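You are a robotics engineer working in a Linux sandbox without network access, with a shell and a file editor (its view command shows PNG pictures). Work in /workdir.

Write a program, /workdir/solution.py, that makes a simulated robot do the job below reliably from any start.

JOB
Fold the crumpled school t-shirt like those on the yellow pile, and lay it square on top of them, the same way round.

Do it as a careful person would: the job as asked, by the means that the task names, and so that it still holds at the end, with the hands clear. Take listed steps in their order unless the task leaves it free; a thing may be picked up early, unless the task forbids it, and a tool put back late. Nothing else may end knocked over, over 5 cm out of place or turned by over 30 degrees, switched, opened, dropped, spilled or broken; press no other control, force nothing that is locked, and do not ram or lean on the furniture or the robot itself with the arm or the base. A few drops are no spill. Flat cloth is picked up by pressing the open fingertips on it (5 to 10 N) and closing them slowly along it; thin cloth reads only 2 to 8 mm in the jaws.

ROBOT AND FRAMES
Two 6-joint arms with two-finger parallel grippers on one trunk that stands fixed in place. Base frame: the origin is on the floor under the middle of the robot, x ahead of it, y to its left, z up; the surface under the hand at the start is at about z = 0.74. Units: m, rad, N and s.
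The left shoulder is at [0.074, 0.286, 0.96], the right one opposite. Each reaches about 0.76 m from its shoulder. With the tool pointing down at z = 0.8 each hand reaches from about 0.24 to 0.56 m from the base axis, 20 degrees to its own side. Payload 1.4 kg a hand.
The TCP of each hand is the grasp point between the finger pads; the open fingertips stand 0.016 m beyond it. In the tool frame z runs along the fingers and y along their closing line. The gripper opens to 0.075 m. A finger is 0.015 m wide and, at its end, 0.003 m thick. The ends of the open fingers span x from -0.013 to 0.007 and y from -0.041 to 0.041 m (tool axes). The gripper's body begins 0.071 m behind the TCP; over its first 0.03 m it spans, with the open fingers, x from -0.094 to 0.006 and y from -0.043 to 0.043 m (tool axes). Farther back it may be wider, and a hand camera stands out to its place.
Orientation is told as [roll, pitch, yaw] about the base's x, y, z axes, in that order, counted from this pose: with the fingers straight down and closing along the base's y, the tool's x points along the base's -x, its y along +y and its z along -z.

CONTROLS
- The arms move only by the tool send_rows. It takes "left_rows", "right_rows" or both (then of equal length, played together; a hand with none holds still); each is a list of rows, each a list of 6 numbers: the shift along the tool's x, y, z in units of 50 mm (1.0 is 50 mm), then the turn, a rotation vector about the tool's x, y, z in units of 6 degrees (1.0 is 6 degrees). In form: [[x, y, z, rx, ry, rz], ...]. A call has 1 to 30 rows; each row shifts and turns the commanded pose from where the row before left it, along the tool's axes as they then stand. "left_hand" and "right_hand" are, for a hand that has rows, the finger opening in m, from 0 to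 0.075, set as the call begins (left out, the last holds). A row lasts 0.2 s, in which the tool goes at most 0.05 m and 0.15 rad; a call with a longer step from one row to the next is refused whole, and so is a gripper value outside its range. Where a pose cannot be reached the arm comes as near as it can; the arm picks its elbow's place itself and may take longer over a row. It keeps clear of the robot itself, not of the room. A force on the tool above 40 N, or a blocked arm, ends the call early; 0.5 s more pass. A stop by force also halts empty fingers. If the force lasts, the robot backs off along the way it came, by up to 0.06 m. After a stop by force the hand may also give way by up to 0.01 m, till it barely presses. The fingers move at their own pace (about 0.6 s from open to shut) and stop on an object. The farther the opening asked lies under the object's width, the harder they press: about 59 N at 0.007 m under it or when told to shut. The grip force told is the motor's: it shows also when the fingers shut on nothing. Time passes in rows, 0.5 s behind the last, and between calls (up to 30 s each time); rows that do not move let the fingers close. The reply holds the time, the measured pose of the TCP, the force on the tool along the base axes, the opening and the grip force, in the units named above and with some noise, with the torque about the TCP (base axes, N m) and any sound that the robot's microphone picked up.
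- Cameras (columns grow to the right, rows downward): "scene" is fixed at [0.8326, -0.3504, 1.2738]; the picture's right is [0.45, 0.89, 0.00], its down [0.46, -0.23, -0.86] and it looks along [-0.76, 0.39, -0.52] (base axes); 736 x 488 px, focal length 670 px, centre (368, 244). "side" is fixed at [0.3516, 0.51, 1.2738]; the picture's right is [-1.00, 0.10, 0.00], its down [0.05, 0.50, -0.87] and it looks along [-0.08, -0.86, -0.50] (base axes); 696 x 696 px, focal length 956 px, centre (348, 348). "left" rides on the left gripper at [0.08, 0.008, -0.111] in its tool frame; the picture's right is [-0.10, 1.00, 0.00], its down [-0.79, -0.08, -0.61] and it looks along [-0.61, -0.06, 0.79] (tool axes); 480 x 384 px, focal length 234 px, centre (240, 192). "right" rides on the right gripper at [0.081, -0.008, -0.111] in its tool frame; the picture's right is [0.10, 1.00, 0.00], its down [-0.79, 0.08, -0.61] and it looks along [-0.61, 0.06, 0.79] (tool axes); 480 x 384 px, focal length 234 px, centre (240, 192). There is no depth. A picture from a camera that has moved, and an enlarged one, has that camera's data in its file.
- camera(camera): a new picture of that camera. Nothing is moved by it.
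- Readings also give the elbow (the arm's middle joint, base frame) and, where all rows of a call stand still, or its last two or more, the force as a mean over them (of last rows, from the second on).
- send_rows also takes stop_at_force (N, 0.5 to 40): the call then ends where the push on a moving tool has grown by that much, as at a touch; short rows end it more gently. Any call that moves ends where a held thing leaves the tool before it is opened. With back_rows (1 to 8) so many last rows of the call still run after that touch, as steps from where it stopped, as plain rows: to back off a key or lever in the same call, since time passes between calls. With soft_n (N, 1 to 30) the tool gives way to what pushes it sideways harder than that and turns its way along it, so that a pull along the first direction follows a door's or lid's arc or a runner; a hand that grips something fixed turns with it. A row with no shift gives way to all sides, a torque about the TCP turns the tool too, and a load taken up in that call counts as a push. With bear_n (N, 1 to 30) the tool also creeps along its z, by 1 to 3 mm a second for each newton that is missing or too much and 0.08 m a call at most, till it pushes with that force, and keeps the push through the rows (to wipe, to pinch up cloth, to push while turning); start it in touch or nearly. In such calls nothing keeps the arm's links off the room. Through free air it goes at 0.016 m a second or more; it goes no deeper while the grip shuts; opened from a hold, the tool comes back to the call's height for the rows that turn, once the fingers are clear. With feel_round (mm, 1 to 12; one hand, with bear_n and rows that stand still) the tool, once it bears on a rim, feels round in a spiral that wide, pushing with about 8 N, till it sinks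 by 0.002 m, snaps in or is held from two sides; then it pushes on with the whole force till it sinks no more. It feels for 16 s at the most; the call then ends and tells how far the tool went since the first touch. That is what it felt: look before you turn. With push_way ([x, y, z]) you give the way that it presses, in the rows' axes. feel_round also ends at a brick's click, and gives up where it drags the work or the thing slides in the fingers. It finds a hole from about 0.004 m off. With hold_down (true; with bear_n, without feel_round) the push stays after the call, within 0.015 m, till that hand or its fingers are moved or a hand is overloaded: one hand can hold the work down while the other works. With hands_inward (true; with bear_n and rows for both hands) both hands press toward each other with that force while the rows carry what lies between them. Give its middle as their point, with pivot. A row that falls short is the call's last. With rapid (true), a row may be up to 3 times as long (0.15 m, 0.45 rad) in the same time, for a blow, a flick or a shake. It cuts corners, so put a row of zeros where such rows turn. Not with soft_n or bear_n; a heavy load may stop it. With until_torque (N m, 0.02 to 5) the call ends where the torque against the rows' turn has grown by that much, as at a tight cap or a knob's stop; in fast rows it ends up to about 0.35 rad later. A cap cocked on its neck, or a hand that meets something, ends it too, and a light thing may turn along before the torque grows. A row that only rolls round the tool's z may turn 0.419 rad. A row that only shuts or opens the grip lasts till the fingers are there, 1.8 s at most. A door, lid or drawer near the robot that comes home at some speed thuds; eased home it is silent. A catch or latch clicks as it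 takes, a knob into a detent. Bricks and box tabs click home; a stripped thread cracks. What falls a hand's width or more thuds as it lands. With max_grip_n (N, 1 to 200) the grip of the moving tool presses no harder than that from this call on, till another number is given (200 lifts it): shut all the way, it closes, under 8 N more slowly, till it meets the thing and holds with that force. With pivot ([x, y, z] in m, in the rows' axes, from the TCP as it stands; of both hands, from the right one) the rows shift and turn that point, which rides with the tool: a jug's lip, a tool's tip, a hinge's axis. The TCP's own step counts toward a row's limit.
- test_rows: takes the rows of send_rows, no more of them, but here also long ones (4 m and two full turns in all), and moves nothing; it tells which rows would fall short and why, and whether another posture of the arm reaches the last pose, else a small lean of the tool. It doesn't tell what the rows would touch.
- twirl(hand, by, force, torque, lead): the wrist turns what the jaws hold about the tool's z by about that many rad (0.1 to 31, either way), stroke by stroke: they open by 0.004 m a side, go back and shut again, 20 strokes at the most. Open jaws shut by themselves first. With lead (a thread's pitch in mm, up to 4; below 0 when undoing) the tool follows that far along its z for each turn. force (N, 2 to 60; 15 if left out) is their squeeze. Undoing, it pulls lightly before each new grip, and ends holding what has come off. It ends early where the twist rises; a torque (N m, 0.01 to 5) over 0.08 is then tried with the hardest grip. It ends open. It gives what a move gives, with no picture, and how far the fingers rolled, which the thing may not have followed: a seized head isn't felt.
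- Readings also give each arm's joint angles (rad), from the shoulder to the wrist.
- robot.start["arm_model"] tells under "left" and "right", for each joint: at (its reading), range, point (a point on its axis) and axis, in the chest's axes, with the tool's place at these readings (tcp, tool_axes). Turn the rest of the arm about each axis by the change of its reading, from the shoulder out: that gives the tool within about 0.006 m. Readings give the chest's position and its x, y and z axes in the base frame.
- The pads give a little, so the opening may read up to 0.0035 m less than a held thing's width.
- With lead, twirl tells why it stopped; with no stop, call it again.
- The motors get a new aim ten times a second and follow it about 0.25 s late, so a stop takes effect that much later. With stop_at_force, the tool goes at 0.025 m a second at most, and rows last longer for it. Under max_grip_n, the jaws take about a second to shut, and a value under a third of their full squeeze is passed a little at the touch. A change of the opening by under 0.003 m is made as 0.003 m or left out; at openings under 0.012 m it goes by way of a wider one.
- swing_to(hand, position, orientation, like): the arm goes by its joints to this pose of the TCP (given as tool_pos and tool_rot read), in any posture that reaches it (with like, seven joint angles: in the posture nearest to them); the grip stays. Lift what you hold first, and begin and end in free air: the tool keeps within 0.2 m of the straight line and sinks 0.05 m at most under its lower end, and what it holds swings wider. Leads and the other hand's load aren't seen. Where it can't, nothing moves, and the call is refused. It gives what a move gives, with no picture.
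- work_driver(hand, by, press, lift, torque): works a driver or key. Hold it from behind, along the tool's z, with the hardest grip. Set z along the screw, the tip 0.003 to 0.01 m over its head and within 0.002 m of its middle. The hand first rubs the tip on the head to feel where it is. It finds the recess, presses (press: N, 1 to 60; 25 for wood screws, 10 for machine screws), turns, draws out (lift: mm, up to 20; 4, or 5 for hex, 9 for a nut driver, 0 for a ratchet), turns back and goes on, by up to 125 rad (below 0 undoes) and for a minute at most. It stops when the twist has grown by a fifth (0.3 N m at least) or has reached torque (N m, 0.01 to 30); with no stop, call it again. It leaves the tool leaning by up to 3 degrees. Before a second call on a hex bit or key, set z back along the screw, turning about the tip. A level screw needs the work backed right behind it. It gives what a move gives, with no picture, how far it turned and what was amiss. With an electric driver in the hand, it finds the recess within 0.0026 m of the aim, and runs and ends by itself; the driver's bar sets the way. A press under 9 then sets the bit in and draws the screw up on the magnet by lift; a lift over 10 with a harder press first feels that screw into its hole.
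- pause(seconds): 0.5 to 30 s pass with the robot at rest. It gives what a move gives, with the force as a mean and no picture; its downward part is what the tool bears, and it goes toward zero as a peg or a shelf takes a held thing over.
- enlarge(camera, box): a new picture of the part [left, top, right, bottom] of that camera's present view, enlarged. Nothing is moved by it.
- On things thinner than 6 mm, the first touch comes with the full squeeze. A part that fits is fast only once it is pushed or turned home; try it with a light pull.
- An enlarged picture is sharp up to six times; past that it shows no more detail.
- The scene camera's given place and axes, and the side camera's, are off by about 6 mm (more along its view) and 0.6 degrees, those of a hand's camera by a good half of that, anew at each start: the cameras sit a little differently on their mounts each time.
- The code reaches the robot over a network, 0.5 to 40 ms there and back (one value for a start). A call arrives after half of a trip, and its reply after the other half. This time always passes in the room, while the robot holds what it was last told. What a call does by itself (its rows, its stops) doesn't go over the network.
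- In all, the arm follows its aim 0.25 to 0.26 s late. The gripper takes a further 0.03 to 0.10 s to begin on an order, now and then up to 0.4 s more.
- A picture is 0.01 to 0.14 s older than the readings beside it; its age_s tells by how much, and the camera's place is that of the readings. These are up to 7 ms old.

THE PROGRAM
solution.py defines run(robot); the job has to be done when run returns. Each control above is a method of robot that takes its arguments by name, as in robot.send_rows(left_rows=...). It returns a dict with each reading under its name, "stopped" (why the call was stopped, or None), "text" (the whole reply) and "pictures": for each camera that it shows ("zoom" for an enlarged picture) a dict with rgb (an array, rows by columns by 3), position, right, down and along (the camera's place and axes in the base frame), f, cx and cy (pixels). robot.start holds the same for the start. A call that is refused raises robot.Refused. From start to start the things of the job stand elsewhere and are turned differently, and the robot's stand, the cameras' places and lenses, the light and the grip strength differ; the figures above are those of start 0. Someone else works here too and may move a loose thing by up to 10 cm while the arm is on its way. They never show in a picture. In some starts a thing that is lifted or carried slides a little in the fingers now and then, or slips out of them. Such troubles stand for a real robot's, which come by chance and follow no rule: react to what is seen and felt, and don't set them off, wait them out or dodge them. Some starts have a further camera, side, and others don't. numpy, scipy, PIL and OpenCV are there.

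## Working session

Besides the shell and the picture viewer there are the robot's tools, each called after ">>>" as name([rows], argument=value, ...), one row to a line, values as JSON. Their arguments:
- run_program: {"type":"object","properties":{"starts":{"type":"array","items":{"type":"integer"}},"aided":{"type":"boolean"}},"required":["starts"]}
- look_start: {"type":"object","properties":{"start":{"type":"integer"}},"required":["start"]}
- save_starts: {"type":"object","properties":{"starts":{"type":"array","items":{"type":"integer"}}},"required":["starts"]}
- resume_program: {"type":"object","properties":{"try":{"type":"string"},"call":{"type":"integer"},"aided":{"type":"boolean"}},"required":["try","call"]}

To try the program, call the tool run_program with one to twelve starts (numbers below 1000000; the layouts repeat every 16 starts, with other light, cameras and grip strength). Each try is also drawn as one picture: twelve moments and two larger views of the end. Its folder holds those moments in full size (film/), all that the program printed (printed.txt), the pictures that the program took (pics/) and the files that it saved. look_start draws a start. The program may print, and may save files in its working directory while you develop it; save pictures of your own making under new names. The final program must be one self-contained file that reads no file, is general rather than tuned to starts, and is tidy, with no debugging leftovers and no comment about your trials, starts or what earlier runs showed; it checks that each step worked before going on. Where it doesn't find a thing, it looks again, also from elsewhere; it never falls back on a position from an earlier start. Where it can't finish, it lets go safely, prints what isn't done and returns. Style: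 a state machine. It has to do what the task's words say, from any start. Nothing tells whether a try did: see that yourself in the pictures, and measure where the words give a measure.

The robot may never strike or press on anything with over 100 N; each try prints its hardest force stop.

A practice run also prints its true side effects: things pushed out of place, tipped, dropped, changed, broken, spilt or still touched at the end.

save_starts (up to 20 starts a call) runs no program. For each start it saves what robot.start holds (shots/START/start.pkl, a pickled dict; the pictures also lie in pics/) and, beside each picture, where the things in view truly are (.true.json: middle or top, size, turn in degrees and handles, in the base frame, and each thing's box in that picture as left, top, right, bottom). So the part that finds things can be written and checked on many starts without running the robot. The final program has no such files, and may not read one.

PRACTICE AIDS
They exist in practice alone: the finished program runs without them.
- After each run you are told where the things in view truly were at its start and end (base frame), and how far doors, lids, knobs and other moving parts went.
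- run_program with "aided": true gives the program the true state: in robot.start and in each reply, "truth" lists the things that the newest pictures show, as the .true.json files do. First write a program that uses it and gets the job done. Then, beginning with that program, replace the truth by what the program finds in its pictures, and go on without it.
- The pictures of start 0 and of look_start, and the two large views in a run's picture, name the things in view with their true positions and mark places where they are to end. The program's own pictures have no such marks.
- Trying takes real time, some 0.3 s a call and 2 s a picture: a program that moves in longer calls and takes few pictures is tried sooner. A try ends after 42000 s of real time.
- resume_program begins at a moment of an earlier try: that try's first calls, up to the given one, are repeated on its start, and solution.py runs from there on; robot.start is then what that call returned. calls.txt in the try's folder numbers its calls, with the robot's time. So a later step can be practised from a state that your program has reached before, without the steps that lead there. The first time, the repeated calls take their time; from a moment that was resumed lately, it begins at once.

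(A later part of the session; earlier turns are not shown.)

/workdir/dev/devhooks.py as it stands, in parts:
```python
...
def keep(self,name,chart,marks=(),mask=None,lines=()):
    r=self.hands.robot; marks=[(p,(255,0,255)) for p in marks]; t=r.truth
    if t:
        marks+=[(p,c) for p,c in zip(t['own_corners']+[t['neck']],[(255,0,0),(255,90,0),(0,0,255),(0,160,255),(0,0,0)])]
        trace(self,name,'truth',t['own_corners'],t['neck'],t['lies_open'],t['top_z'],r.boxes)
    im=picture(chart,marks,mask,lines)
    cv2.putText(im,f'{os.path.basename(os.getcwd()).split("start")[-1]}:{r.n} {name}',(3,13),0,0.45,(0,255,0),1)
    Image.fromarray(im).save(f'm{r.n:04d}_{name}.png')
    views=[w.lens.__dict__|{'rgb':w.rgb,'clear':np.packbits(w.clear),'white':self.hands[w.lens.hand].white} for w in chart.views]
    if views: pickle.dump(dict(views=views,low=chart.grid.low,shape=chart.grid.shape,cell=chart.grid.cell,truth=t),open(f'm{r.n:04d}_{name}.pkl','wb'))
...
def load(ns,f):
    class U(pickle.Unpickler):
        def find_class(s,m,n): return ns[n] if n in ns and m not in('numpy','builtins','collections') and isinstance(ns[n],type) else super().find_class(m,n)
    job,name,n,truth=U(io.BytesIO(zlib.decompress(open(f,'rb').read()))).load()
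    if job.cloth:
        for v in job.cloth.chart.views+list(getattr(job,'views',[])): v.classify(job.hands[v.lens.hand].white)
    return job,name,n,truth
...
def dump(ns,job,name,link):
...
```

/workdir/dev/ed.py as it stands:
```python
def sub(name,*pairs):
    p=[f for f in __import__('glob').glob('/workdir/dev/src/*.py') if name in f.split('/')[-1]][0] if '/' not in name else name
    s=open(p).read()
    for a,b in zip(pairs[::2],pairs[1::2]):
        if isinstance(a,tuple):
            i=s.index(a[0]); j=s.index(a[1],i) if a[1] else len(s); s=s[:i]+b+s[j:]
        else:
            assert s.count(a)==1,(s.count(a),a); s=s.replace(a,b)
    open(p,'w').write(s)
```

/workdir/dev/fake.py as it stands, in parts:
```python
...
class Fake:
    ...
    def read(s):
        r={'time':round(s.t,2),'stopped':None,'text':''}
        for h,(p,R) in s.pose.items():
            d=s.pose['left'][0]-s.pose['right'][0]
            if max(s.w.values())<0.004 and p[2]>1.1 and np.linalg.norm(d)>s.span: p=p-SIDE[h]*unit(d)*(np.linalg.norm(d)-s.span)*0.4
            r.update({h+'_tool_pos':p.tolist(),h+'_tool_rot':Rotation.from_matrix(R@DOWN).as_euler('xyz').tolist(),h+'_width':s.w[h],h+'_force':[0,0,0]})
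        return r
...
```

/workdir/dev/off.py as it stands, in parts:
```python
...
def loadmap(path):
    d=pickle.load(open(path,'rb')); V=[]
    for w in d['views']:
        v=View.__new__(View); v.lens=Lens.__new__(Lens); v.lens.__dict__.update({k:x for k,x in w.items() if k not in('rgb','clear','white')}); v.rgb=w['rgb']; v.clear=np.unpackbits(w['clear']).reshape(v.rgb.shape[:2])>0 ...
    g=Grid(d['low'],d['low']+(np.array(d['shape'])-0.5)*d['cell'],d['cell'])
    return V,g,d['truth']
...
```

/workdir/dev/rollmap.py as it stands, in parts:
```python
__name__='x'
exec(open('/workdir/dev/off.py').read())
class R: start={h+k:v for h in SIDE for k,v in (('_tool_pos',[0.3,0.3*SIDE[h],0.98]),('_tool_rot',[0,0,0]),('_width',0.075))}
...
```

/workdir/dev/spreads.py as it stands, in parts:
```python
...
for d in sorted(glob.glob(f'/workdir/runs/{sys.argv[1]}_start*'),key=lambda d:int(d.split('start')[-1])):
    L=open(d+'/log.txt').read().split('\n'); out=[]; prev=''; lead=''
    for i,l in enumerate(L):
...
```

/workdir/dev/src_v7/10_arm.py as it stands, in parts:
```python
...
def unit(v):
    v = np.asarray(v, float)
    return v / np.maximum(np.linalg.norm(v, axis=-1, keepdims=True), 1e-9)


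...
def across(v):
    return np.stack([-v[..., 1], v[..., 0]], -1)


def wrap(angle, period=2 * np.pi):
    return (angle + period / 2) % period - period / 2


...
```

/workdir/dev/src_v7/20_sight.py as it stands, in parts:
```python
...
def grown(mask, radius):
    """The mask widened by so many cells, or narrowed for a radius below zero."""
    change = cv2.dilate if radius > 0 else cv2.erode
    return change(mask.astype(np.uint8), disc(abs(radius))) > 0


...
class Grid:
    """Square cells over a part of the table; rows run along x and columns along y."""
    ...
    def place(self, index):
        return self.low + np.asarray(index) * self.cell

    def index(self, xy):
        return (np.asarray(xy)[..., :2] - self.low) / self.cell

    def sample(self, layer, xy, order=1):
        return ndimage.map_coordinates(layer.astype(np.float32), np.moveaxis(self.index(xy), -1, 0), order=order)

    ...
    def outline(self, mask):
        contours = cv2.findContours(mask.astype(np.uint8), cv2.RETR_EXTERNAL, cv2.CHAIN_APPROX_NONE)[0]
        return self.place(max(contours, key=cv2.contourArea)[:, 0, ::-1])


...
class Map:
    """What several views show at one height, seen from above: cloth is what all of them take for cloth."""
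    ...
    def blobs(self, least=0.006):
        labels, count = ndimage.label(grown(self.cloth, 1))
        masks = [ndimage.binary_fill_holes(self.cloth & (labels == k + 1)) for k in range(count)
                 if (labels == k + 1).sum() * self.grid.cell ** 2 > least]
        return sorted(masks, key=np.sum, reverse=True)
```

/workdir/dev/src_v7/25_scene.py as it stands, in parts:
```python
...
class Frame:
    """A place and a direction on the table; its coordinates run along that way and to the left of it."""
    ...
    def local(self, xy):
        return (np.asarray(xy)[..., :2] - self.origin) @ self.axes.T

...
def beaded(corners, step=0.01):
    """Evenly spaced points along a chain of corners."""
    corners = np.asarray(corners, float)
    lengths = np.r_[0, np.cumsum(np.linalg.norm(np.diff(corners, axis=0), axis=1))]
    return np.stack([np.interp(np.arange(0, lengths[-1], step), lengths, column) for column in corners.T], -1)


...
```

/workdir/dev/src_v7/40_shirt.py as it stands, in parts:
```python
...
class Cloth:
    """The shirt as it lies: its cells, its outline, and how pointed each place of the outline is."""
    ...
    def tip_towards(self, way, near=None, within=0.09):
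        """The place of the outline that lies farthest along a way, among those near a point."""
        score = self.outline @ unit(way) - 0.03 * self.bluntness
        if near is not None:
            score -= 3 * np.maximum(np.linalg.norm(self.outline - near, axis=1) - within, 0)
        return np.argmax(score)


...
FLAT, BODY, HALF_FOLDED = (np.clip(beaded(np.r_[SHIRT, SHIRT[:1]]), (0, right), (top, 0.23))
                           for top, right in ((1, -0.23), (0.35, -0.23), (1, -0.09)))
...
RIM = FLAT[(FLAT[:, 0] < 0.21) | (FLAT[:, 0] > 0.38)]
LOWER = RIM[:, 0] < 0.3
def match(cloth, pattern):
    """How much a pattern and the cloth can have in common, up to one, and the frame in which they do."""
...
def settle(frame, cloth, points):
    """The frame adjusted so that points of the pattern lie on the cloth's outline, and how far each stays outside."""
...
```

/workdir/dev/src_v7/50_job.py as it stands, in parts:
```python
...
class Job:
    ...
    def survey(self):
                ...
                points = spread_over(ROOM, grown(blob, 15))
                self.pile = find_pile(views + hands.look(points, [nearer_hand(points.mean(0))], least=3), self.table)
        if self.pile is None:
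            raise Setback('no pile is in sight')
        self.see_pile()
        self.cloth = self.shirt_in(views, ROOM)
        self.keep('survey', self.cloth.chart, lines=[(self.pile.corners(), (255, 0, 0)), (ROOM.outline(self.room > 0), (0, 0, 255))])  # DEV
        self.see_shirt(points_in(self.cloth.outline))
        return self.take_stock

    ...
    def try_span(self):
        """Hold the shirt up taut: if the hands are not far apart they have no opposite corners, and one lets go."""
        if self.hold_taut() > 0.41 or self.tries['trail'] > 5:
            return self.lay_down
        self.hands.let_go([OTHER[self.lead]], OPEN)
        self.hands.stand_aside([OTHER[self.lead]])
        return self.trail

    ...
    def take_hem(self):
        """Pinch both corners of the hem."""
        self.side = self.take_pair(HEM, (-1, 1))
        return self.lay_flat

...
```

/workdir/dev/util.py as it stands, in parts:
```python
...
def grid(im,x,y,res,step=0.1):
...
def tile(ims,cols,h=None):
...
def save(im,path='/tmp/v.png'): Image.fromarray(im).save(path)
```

```bash
cd /workdir; cat > dev/lays.py <<'E'
"""collects all lays (stock maps after lay_down / lay_flat) -> /tmp/lays.pkl"""
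__name__='x'; exec(open('/workdir/dev/off.py').read())
import re,os
out=[]
for d in sorted(glob.glob('/workdir/runs/02[68]_start*'))+sorted(glob.glob('/workdir/runs/029_start*'))+sorted(glob.glob('/workdir/runs/03*_start*')):
    if not os.path.exists(d+'/log.txt'): continue
    L=open(d+'/log.txt').read().split('\n'); last=None; prev=None
    for l in L:
        m=re.match(r'\[(\d+) \S+ \S+\] (.*)',l)
        if not m: continue
        n,t=int(m[1]),m[2]
        if t.startswith('STATE') and 'take_stock' not in t: prev=t.split()[1]
        if t.startswith('spread'):
            v=[float(x) for x in re.findall(r'-?\d+\.?\d*(?:e-?\d+)?',t)]; last=v
        if t.startswith('stock') and 'truth' not in t and prev in('spread','lay_down','lay_flat'):
            f=f'{d}/m{n:04d}_stock.pkl'
            if not os.path.exists(f): continue
            V,g,tr=loadmap(f); ch=Map(V,g); c=np.array(tr['own_corners'])[:,:2].mean(0)
            b=min(ch.blobs(),key=lambda m:np.linalg.norm(g.xy[m].mean(0)-c))
            out.append(dict(name=d.split('/')[-1].replace('_start',':')+f'/{n}',prev=prev,spread=last,low=g.low,shape=g.shape,cell=g.cell,mask=b,badge=ch.badge,colour=np.clip((ch.colour*0.98)**1.3*255,0,255).astype('u1'),truth=tr))
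pickle.dump(out,open('/tmp/lays.pkl','wb')); print(len(out))
E
time python dev/lays.py; cat > dev/layshow.py <<'E'
__name__='x'; exec(open('/workdir/dev/off.py').read())
import types
LAYS=pickle.load(open('/tmp/lays.pkl','rb'))
for l in LAYS:
    l['grid']=g=Grid(l['low'],l['low']+(np.array(l['shape'])-0.5)*l['cell'],l['cell'])
    l['cloth']=Cloth(types.SimpleNamespace(grid=g,badge=l['badge'],views=[]),l['mask']); l['T']=np.array(l['truth']['own_corners']+[l['truth']['neck']])[:,:2]
def draw(l,lines=(),marks=(),text='',reach=0.31):
    g=l['grid']; im=l['colour'].copy(); im[~grown(l['mask'],1)]=(235,235,235)
    for p,col in zip(l['T'],[(255,0,0),(255,90,0),(0,0,255),(0,160,255),(0,0,0)]): cv2.circle(im,tuple(int(v) for v in g.index(p)[::-1]),4,col,-1)
    for L,c in lines: cv2.polylines(im,[np.round(g.index(L)[:,::-1]).astype('i4')],False,c,2)
    for p in marks: cv2.circle(im,tuple(int(v) for v in g.index(p)[::-1]),7,(255,0,255),2)
    o=l['cloth'].outline; c=g.index((o.min(0)+o.max(0))/2); r=int(reach/g.cell)
    im=cv2.getRectSubPix(im,(2*r,2*r),(float(c[1]),float(c[0]))); im=np.ascontiguousarray(im[::-1,::-1])
    cv2.putText(im,l['name']+(f" {l['spread'][0]:.2f}" if l['prev']!='lay_flat' else ' H'),(3,22),0,0.75,(160,0,160),2); cv2.putText(im,text,(3,2*r-8),0,0.7,(0,0,0),2); return im
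E
python - <<'E'
exec(open('/workdir/dev/layshow.py').read())
L=[l for l in LAYS if l['prev']!='lay_flat' and l['name'].startswith('026')]
print(len(L))
save(tile([draw(l) for l in L],9,215))
E
```

```text
104
35
real	0m15.692s
user	0m13.785s
sys	0m2.703s
```

View /tmp/v.png

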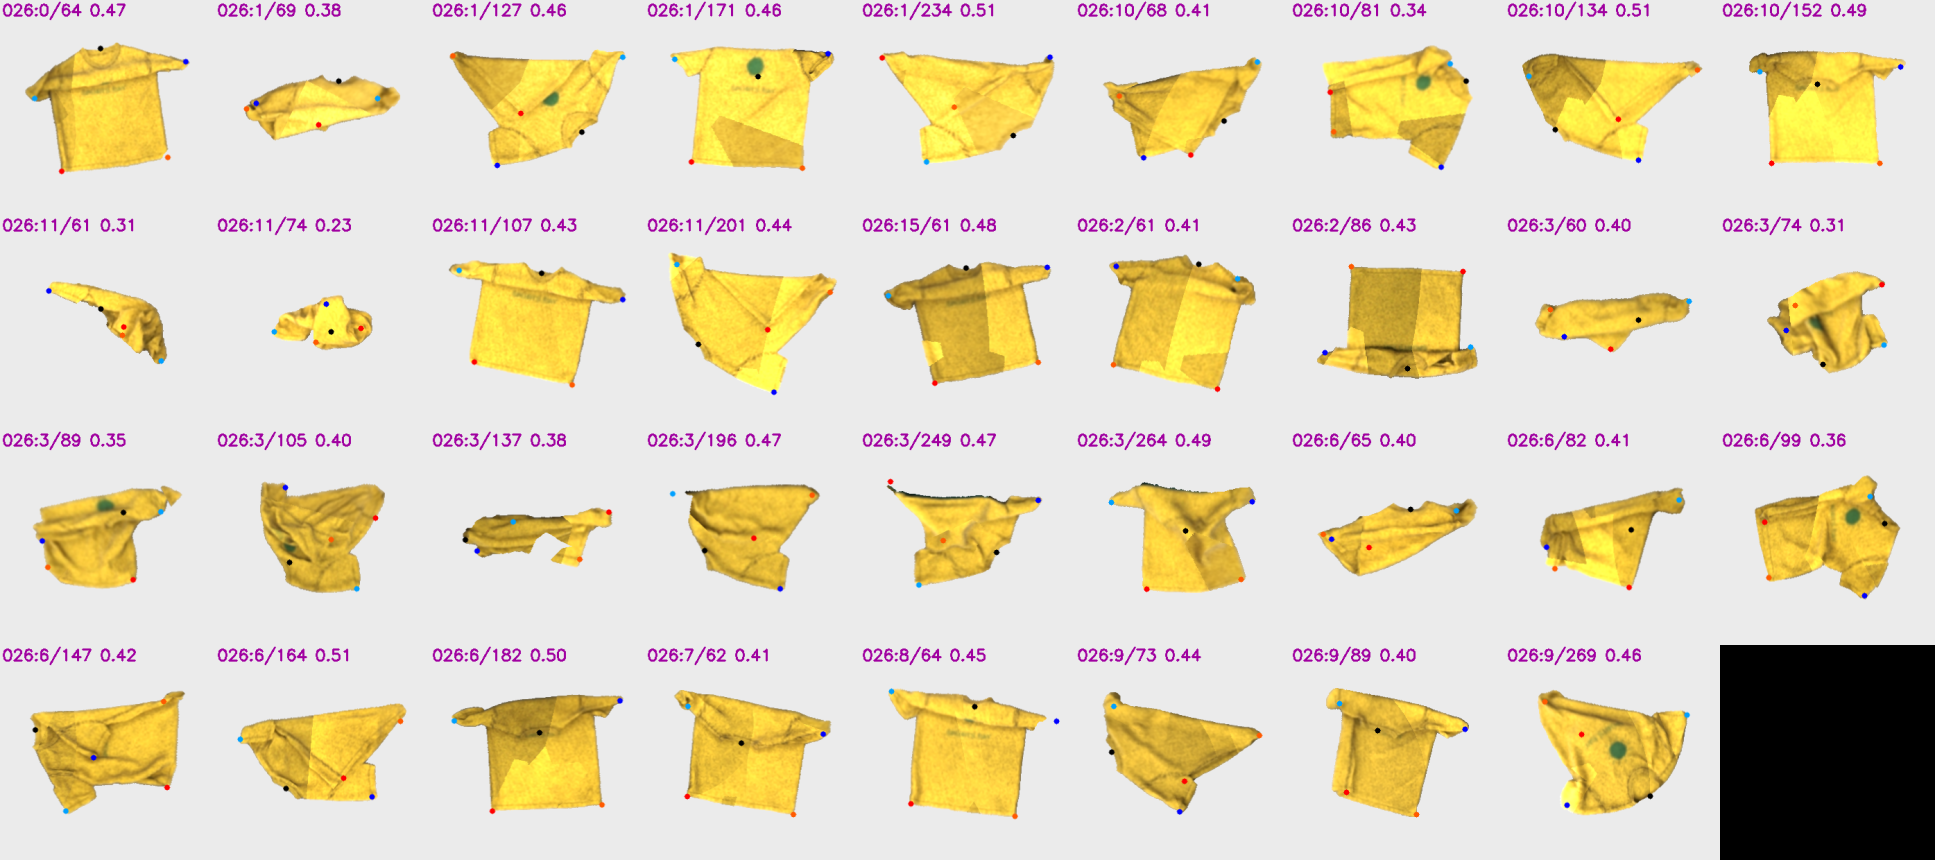

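```bash
cd /workdir; cat > /tmp/t.py <<'E'
exec(open('/workdir/dev/layshow.py').read())
def chain(cloth,a,b):
    n=len(cloth.outline); k=(b-a)%n
    return cloth.outline[(a+np.arange(k+1))%n] if k<n/2 else cloth.outline[(a-np.arange(n-k+1))%n]
ims=[]
HEMP=FLAT[FLAT[:,0]<0.11]
for l in LAYS:
    if l['prev']=='lay_flat': continue
    c=l['cloth']; span,ox,oy,wx,wy=l['spread'][:5]; site=Frame((ox,oy),(wx,wy))
    fit,fr=match(c,FLAT); bf,body=match(c,BODY); f2,m=settle(body,c,RIM[LOWER]); p80=np.percentile(np.abs(m),80)
    if bf>0.79 and p80<0.011: continue
    apex=c.tip_towards(-site.way); ends=[c.tip_towards(s*across(site.way)+0.5*site.way,site.place((0.2,s*span/2)),0.05) for s in (1,-1)]
    txt=''; lines=[]
    for e in ends:
        ch=chain(c,apex,e); hull=cv2.convexHull(np.r_[ch,[c.centre]].astype('f4'))
        near=ch[np.linalg.norm(ch-ch[0],axis=1)<0.16]
        notch=max(cv2.pointPolygonTest(hull,tuple(map(float,p)),True) for p in near)
        F=Frame(ch[0],ch[-1]-ch[0]); dev=np.percentile(np.abs(F.local(ch)[:,1]),80)
        txt+=f'{notch*1000:.0f}/{dev*1000:.0f}/{np.linalg.norm(ch[-1]-ch[0])*100:.0f} '
    if site.way[0]<0: txt='R '+txt
    ims.append(draw(l,lines,c.outline[[apex]+ends],txt))
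    cv2.putText(ims[-1],f'{fit:.2f} {bf:.2f} {p80*1000:.0f}',(3,46),0,0.7,(0,100,0),2)
print(len(ims)); save(tile(ims,9,222))
E
python /tmp/t.py
```

```text
53
```

View /tmp/v.png

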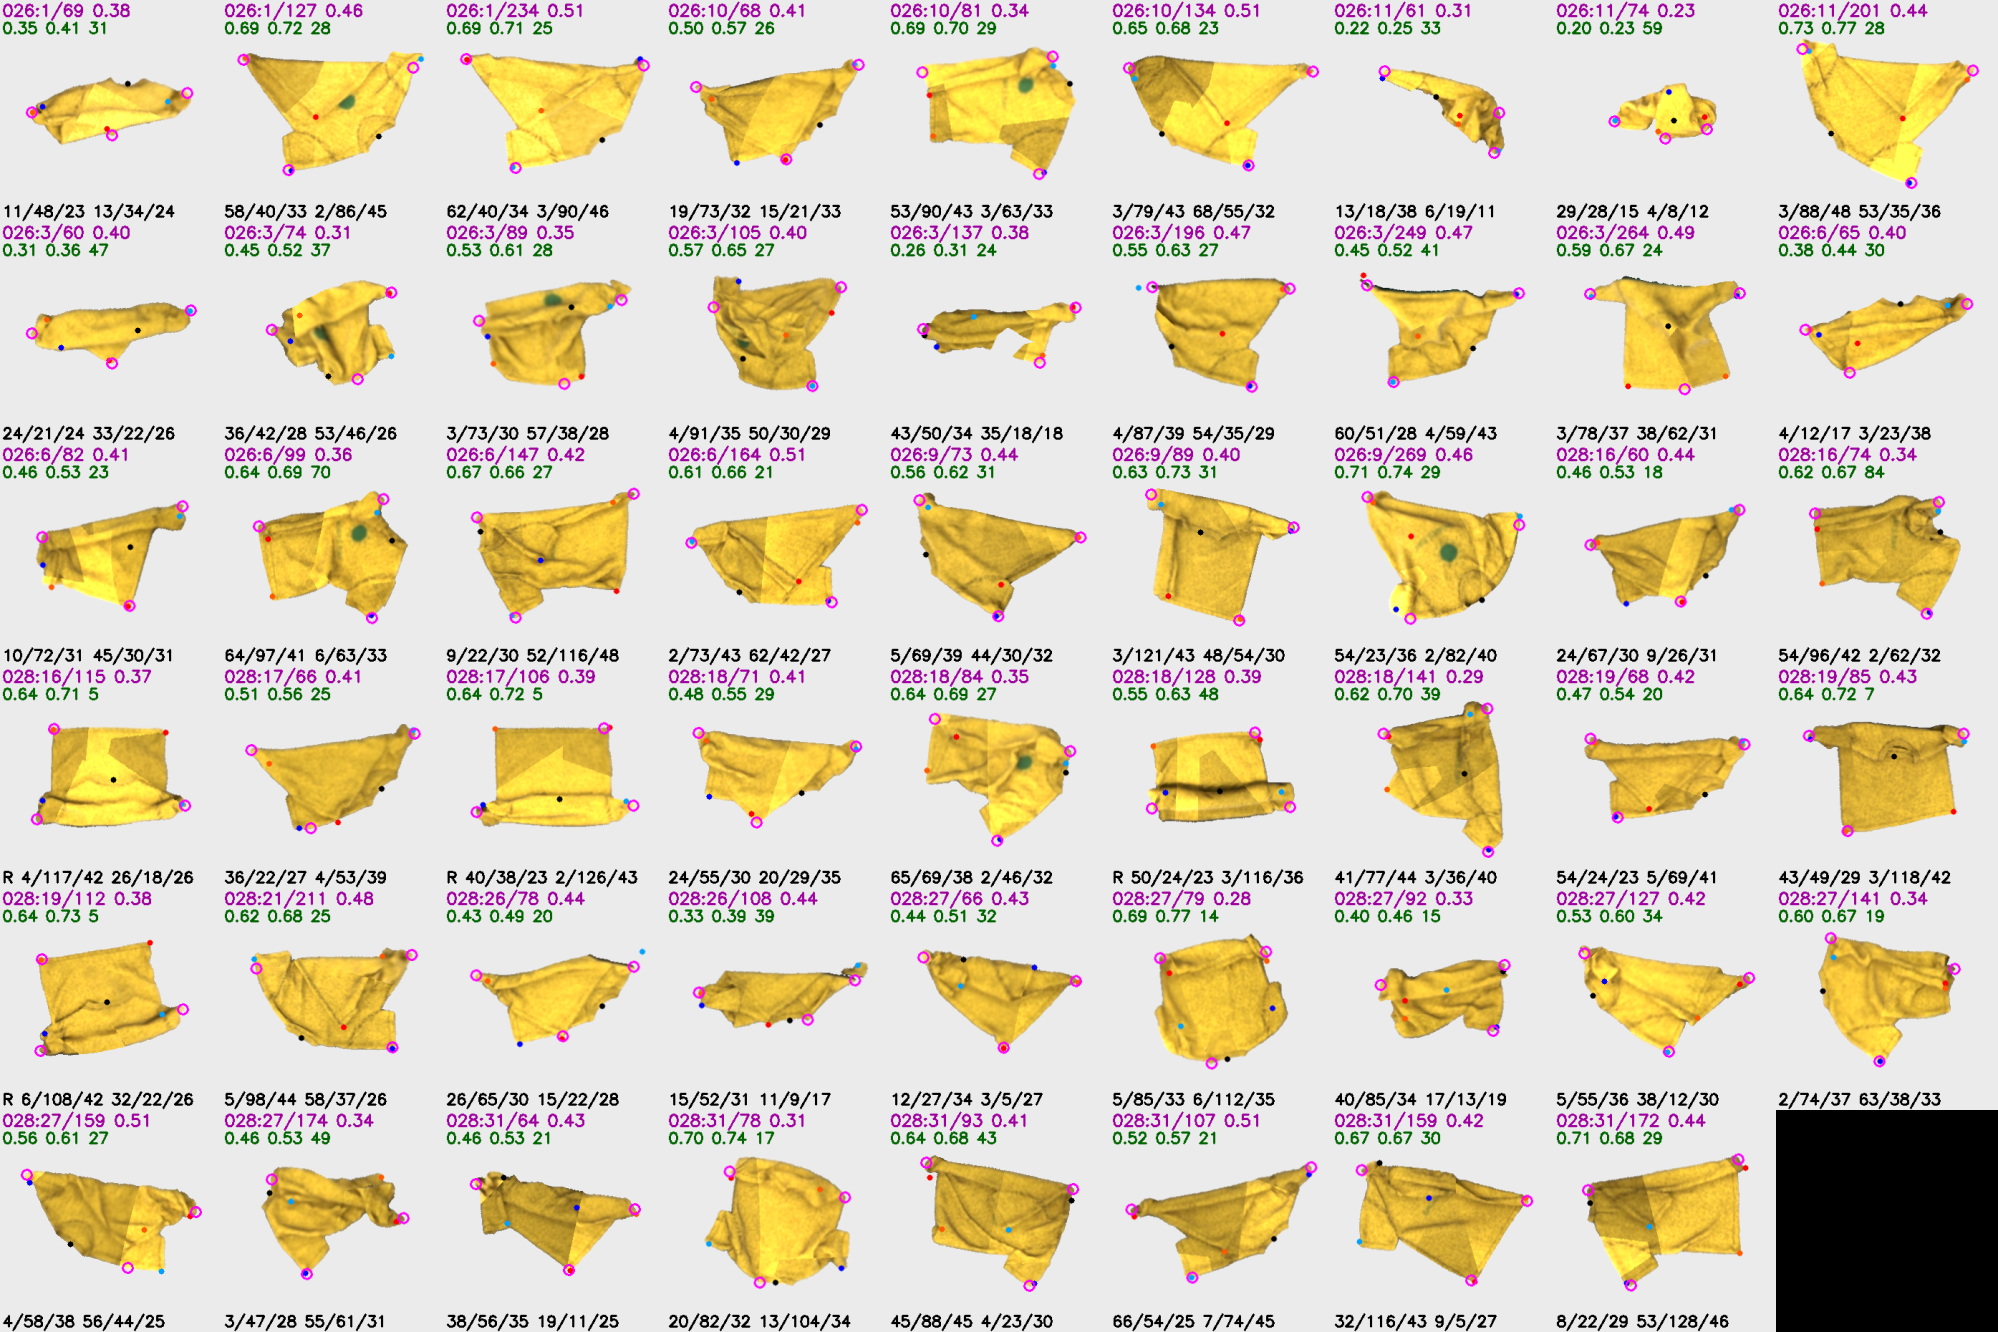

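```bash
cd /workdir; cat > /tmp/e.py <<'E'
import sys; sys.path.insert(0,'/workdir/dev')
from ed import sub
sub('40_shirt',"""        self.inward = unit(sums[:, :2] / sums[:, 2:] - self.outline)
""","""        self.inward = unit(sums[:, :2] / sums[:, 2:] - self.outline)
        smooth = ndimage.gaussian_filter1d(self.bluntness, 2, mode='wrap')
        self.corners = np.flatnonzero((smooth < 0.4) & (smooth == ndimage.minimum_filter1d(smooth, 31, mode='wrap')))
""","""        return np.argmax(score)

""","""        return np.argmax(score)

    def edge(self, first, last):
        \"\"\"The shorter stretch of the outline from one of its places to another.\"\"\"
        steps = int(wrap(last - first, len(self.outline)))
        return self.outline.take(first + np.sign(steps) * np.arange(abs(steps) + 1), 0, mode='wrap')

    def notch(self, first, last):
        \"\"\"The depth of the hollow in the outline within a sleeve's length of one place, on the way to another.\"\"\"
        edge = self.edge(first, last).astype(np.float32)
        hull = cv2.convexHull(np.r_[edge, [self.centre]].astype(np.float32))
        return max(cv2.pointPolygonTest(hull, point.tolist(), True) for point in edge[np.linalg.norm(edge - edge[0], axis=1) < 0.15])

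    def find_hem(self, held):
        \"\"\"The frame of the hem, if it shows as a straight edge between two corners that were not both held.\"\"\"
        options = []
        for pair in map(list, itertools.combinations(self.corners, 2)):
            edge = self.edge(*pair)
            length, frame = np.linalg.norm(edge[-1] - edge[0]), Frame((edge[0] + edge[-1]) / 2, across(edge[-1] - edge[0]))
            frame.way *= np.sign(frame.local(self.centre)[0])
            free = distance.cdist(self.outline[pair], held).min(1, initial=1) > 0.07
            if 0.24 < length < 0.335 and (free & (self.bluntness[pair] < 0.33)).any():
                middle = frame.local(edge)[np.abs(frame.local(edge)[:, 1]) < length / 2 - 0.025, 0]
                behind = self.grid.sample(self.mask, frame.place(beaded([(0.07, -length / 2), (0.07, length / 2)]))).mean()
                options.append((np.ptp(middle) + 0.2 * abs(length - 0.305) + 0.03 * (1 - behind), frame, length, np.ptp(middle), behind))
        return min(options, key=cheapest, default=(np.inf, None))

""")
E
python /tmp/e.py; cat > /tmp/t.py <<'E'
exec(open('/workdir/dev/layshow.py').read())
R=[]
for l in LAYS:
    c=l['cloth']
    held=np.zeros((0,2))
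    if l['prev']!='lay_flat':
        span,ox,oy,wx,wy=l['spread'][:5]; site=Frame((ox,oy),(wx,wy))
        held=c.outline[[c.tip_towards(s*across(site.way)+0.5*site.way,site.place((0.2,s*span/2)),0.05) for s in (1,-1)]]
    r=c.find_hem(held); H=l['T'][:2]
    ok=r[1] is not None and np.linalg.norm(H.mean(0)-r[1].origin)<0.045
    R.append((r[0],l['name'],l['prev']=='lay_flat',ok,np.round(r[2:],3),np.linalg.norm(H[0]-H[1]).round(2)))
for r in sorted(R,key=cheapest):
    if np.isfinite(r[0]) and r[0]>0.012 and r[0]<0.06 or (r[3]==False and r[0]<0.06) or (r[3]==False and r[2]): print(round(r[0],3),*r[1:])
print(sum(r[0]<=0.012 and r[3] for r in R))
E
python /tmp/t.py
```

```text
0.012 026:9/125 True True [0.283 0.008 1.   ] 0.28
0.012 026:7/76 True True [0.301 0.011 0.968] 0.3
0.012 026:6/193 True True [0.319 0.009 0.969] 0.32
0.013 028:18/128 False True [0.299 0.011 0.967] 0.3
0.013 028:22/79 True True [0.306 0.013 1.   ] 0.31
0.013 026:2/97 True True [0.315 0.011 0.982] 0.32
0.013 028:18/115 True True [0.299 0.012 1.   ] 0.28
0.013 026:0/75 True True [0.282 0.008 0.993] 0.28
0.014 028:21/211 False False [0.278 0.008 1.   ] 0.23
0.015 026:11/212 True True [0.256 0.005 1.   ] 0.24
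0.015 026:2/72 True True [0.309 0.013 0.957] 0.32
0.015 028:17/117 True True [0.295 0.013 1.   ] 0.3
0.016 028:16/126 True True [0.295 0.014 1.   ] 0.31
0.016 028:19/99 True True [0.284 0.012 1.   ] 0.28
0.019 026:9/111 True True [0.266 0.009 0.926] 0.22
0.02 028:31/159 False True [0.268 0.01  0.926] 0.27
0.02 026:9/89 False True [0.25  0.008 0.96 ] 0.21
0.021 026:10/163 True True [0.306 0.02  0.994] 0.31
0.025 026:9/100 True True [0.252 0.014 1.   ] 0.22
0.025 026:3/264 False True [0.29  0.02  0.946] 0.27
0.026 028:27/66 False True [0.276 0.015 0.821] 0.28
0.028 028:31/172 False True [0.264 0.018 0.963] 0.24
0.03 026:6/82 False True [0.25  0.019 1.   ] 0.22
0.03 026:1/138 True False [0.295 0.028 1.   ] 0.18
0.031 026:6/147 False False [0.299 0.028 0.933] 0.25
0.035 028:31/107 False False [0.314 0.032 0.969] 0.27
0.039 028:31/64 False True [0.241 0.024 0.92 ] 0.24
0.04 028:17/66 False False [0.317 0.037 0.969] 0.25
0.041 026:9/280 True False [0.26  0.032 1.   ] 0.18
0.043 026:3/105 False False [0.29  0.034 0.8  ] 0.14
0.043 028:16/60 False False [0.311 0.035 0.75 ] 0.29
0.043 028:18/101 False False [0.241 0.031 1.   ] 0.29
0.044 026:1/127 False False [0.319 0.04  0.969] 0.26
0.047 026:1/69 False False [0.244 0.031 0.88 ] 0.21
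0.047 026:1/245 True False [0.285 0.043 1.   ] 0.24
0.048 026:9/73 False True [0.317 0.042 0.875] 0.25
0.049 028:18/84 False False [0.321 0.044 0.909] 0.13
0.05 026:11/201 False False [0.269 0.039 0.875] 0.21
0.052 026:3/196 False False [0.288 0.048 1.   ] 0.21
0.053 028:18/141 False False [0.244 0.041 1.   ] 0.15
0.056 026:10/68 False False [0.333 0.042 0.735] 0.27
0.057 026:10/81 False False [0.317 0.055 1.   ] 0.12
0.059 028:27/174 False False [0.302 0.052 0.782] 0.13
35
```

```bash
cd /workdir; sed -i 's/, frame, length, np.ptp(middle), behind))/, frame, length, np.ptp(middle), behind, *self.bluntness[pair]))/' dev/src/40_shirt.py; python /tmp/t.py | awk '$1<0.04' | tail -22;  cat > /tmp/t2.py <<'E'
exec(open('/workdir/dev/layshow.py').read())
ims=[]
for l in LAYS:
    if l['prev']=='lay_flat': continue
    c=l['cloth']; span,ox,oy,wx,wy=l['spread'][:5]; site=Frame((ox,oy),(wx,wy))
    ends=[c.tip_towards(s*across(site.way)+0.5*site.way,site.place((0.2,s*span/2)),0.05) for s in (1,-1)]
    if c.find_hem(c.outline[ends])[0]<0.029: continue
    opts=[]
    for k in c.corners:
        if distance.cdist(c.outline[[k]],c.outline[ends]).min()<0.1: continue
        for e,o in (ends,ends[::-1]):
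            sc=min(c.notch(k,o),0.04)-c.notch(k,e)+0.1*np.linalg.norm(c.outline[k]-c.outline[e])-0.2*c.bluntness[k]-0.1*site.local(c.outline[k])[0]
            opts.append((-sc,k,e))
    if not opts: print('none',l['name']); continue
    sc,k,e=min(opts)
    ims.append(draw(l,[(c.outline[[k,e]],(255,0,255))],c.outline[c.corners],f'{-sc*1000:.0f}'))
print(len(ims)); save(tile(ims,9,215))
E
python /tmp/t2.py
```

```text
0.013 026:2/97 True True [0.315 0.011 0.982 0.278 0.236] 0.32
0.013 028:18/115 True True [0.299 0.012 1.    0.3   0.276] 0.28
0.013 026:0/75 True True [0.282 0.008 0.993 0.305 0.188] 0.28
0.014 028:21/211 False False [0.278 0.008 1.    0.325 0.334] 0.23
0.015 026:11/212 True True [0.256 0.005 1.    0.318 0.301] 0.24
0.015 026:2/72 True True [0.309 0.013 0.957 0.229 0.324] 0.32
0.015 028:17/117 True True [0.295 0.013 1.    0.263 0.303] 0.3
0.016 028:16/126 True True [0.295 0.014 1.    0.291 0.202] 0.31
0.016 028:19/99 True True [0.284 0.012 1.    0.246 0.326] 0.28
0.019 026:9/111 True True [0.266 0.009 0.926 0.234 0.349] 0.22
0.02 028:31/159 False True [0.268 0.01  0.926 0.28  0.328] 0.27
0.02 026:9/89 False True [0.25  0.008 0.96  0.279 0.361] 0.21
0.021 026:10/163 True True [0.306 0.02  0.994 0.194 0.269] 0.31
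0.025 026:9/100 True True [0.252 0.014 1.    0.246 0.285] 0.22
0.025 026:3/264 False True [0.29  0.02  0.946 0.31  0.305] 0.27
0.026 028:27/66 False True [0.276 0.015 0.821 0.211 0.318] 0.28
0.028 028:31/172 False True [0.264 0.018 0.963 0.279 0.349] 0.24
0.03 026:6/82 False True [0.25  0.019 1.    0.316 0.292] 0.22
0.03 026:1/138 True False [0.295 0.028 1.    0.281 0.225] 0.18
0.031 026:6/147 False False [0.299 0.028 0.933 0.289 0.289] 0.25
0.035 028:31/107 False False [0.314 0.032 0.969 0.36  0.311] 0.27
0.039 028:31/64 False True [0.241 0.024 0.92  0.296 0.29 ] 0.24
44
```

View /tmp/v.png

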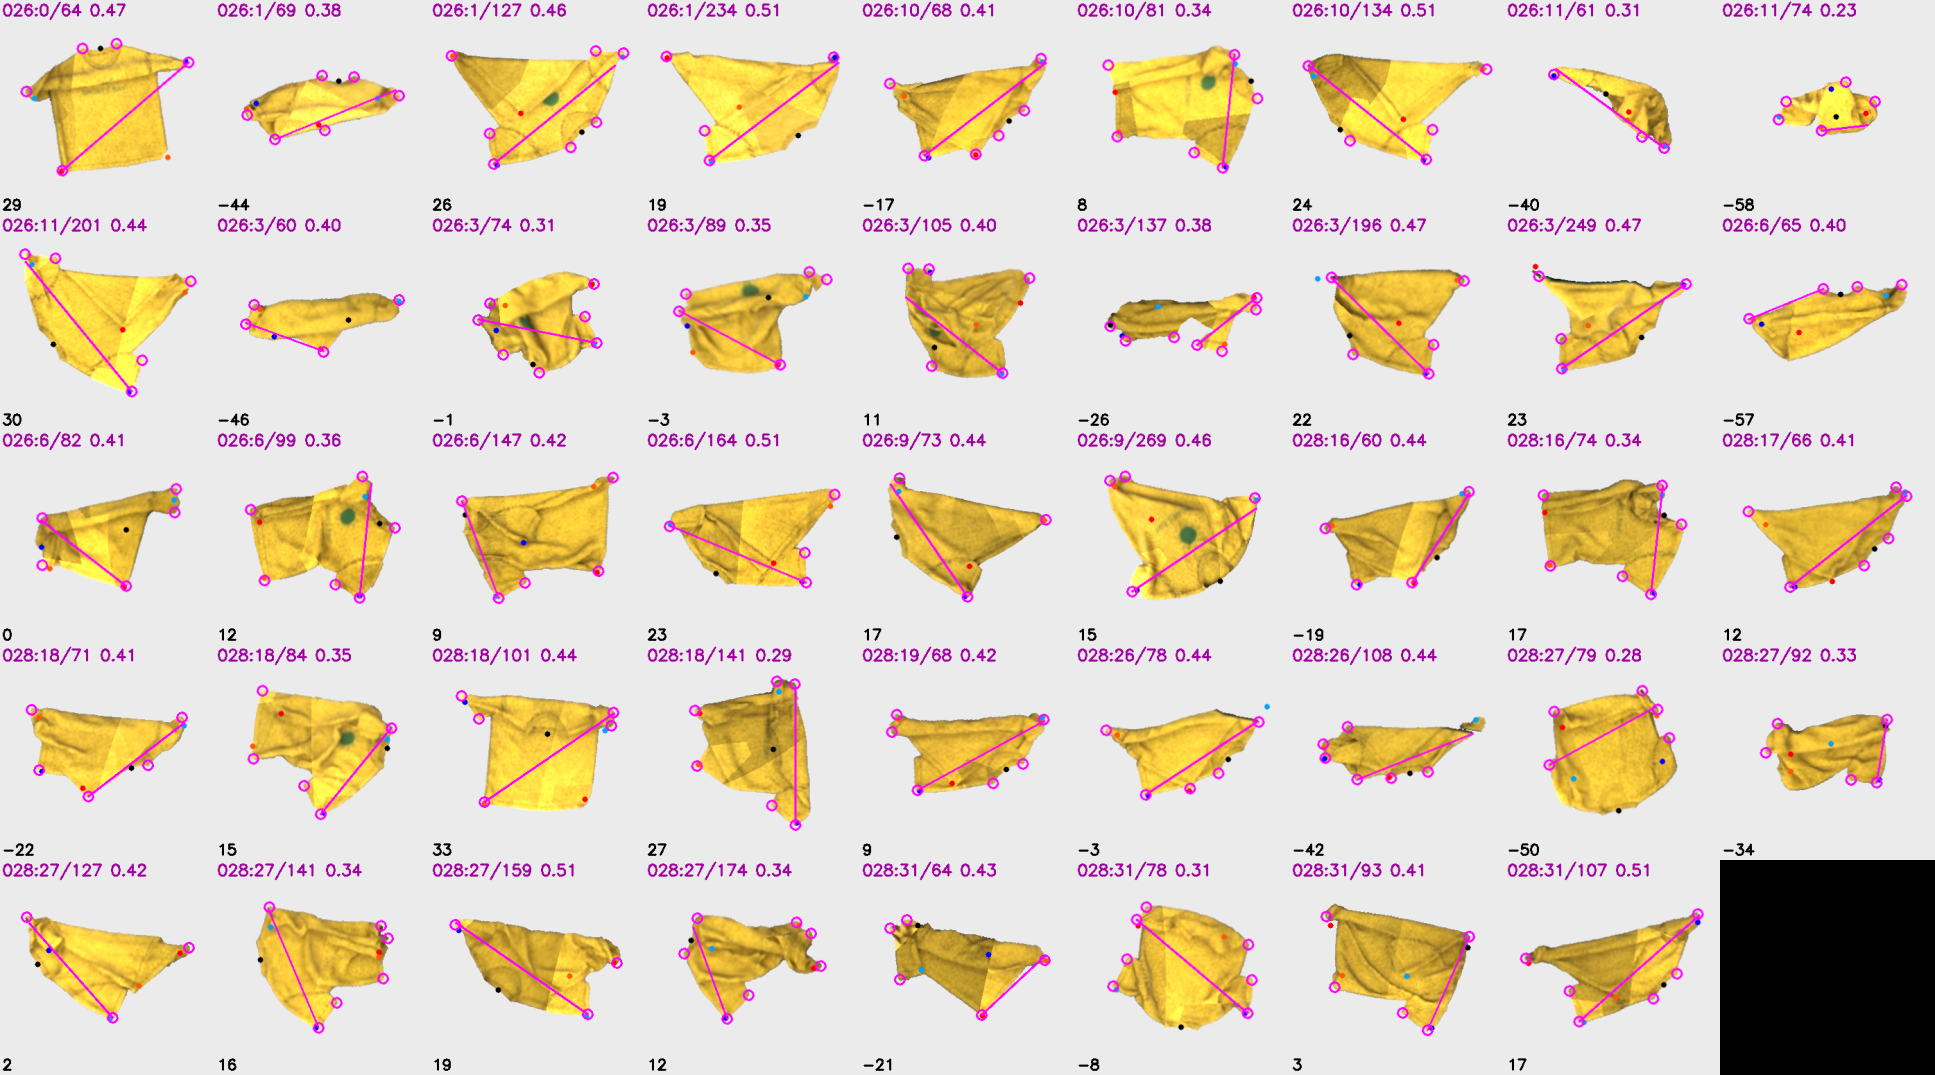

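```bash
cd /workdir; cat > /tmp/t3.py <<'E'
exec(open('/workdir/dev/layshow.py').read())
for l in LAYS:
    if l['name'] in('026:0/64','028:18/101'):
        c=l['cloth']; k=np.argmin(np.linalg.norm(c.outline-l['T'][1 if l['name'][2]=='6' else 0],axis=1)); print(k,len(c.outline),c.bluntness.take(np.arange(k-20,k+21,3),mode='wrap'),c.grid.index(c.outline[k]))
E
python /tmp/t3.py
```

```text
132 695 [0.503 0.463 0.452 0.435 0.383 0.419 0.462 0.439 0.424 0.393 0.443 0.488 0.498 0.532] [190. 136.]
50 692 [0.473 0.469 0.426 0.406 0.406 0.412 0.435 0.468 0.49  0.471 0.474 0.471 0.498 0.488] [170. 131.]
```

```bash
cd /workdir; cat > /tmp/t3.py <<'E'
exec(open('/workdir/dev/layshow.py').read())
ims=[]
for l in LAYS:
    if l['name'] in('026:0/64','028:18/101'):
        ims+= [np.dstack([l['mask'][::-1,::-1]*255]*3).astype('u1'), np.ascontiguousarray(l['colour'][::-1,::-1])]
save(tile(ims,4,420))
E
python /tmp/t3.py
```

```text
(no output)
```

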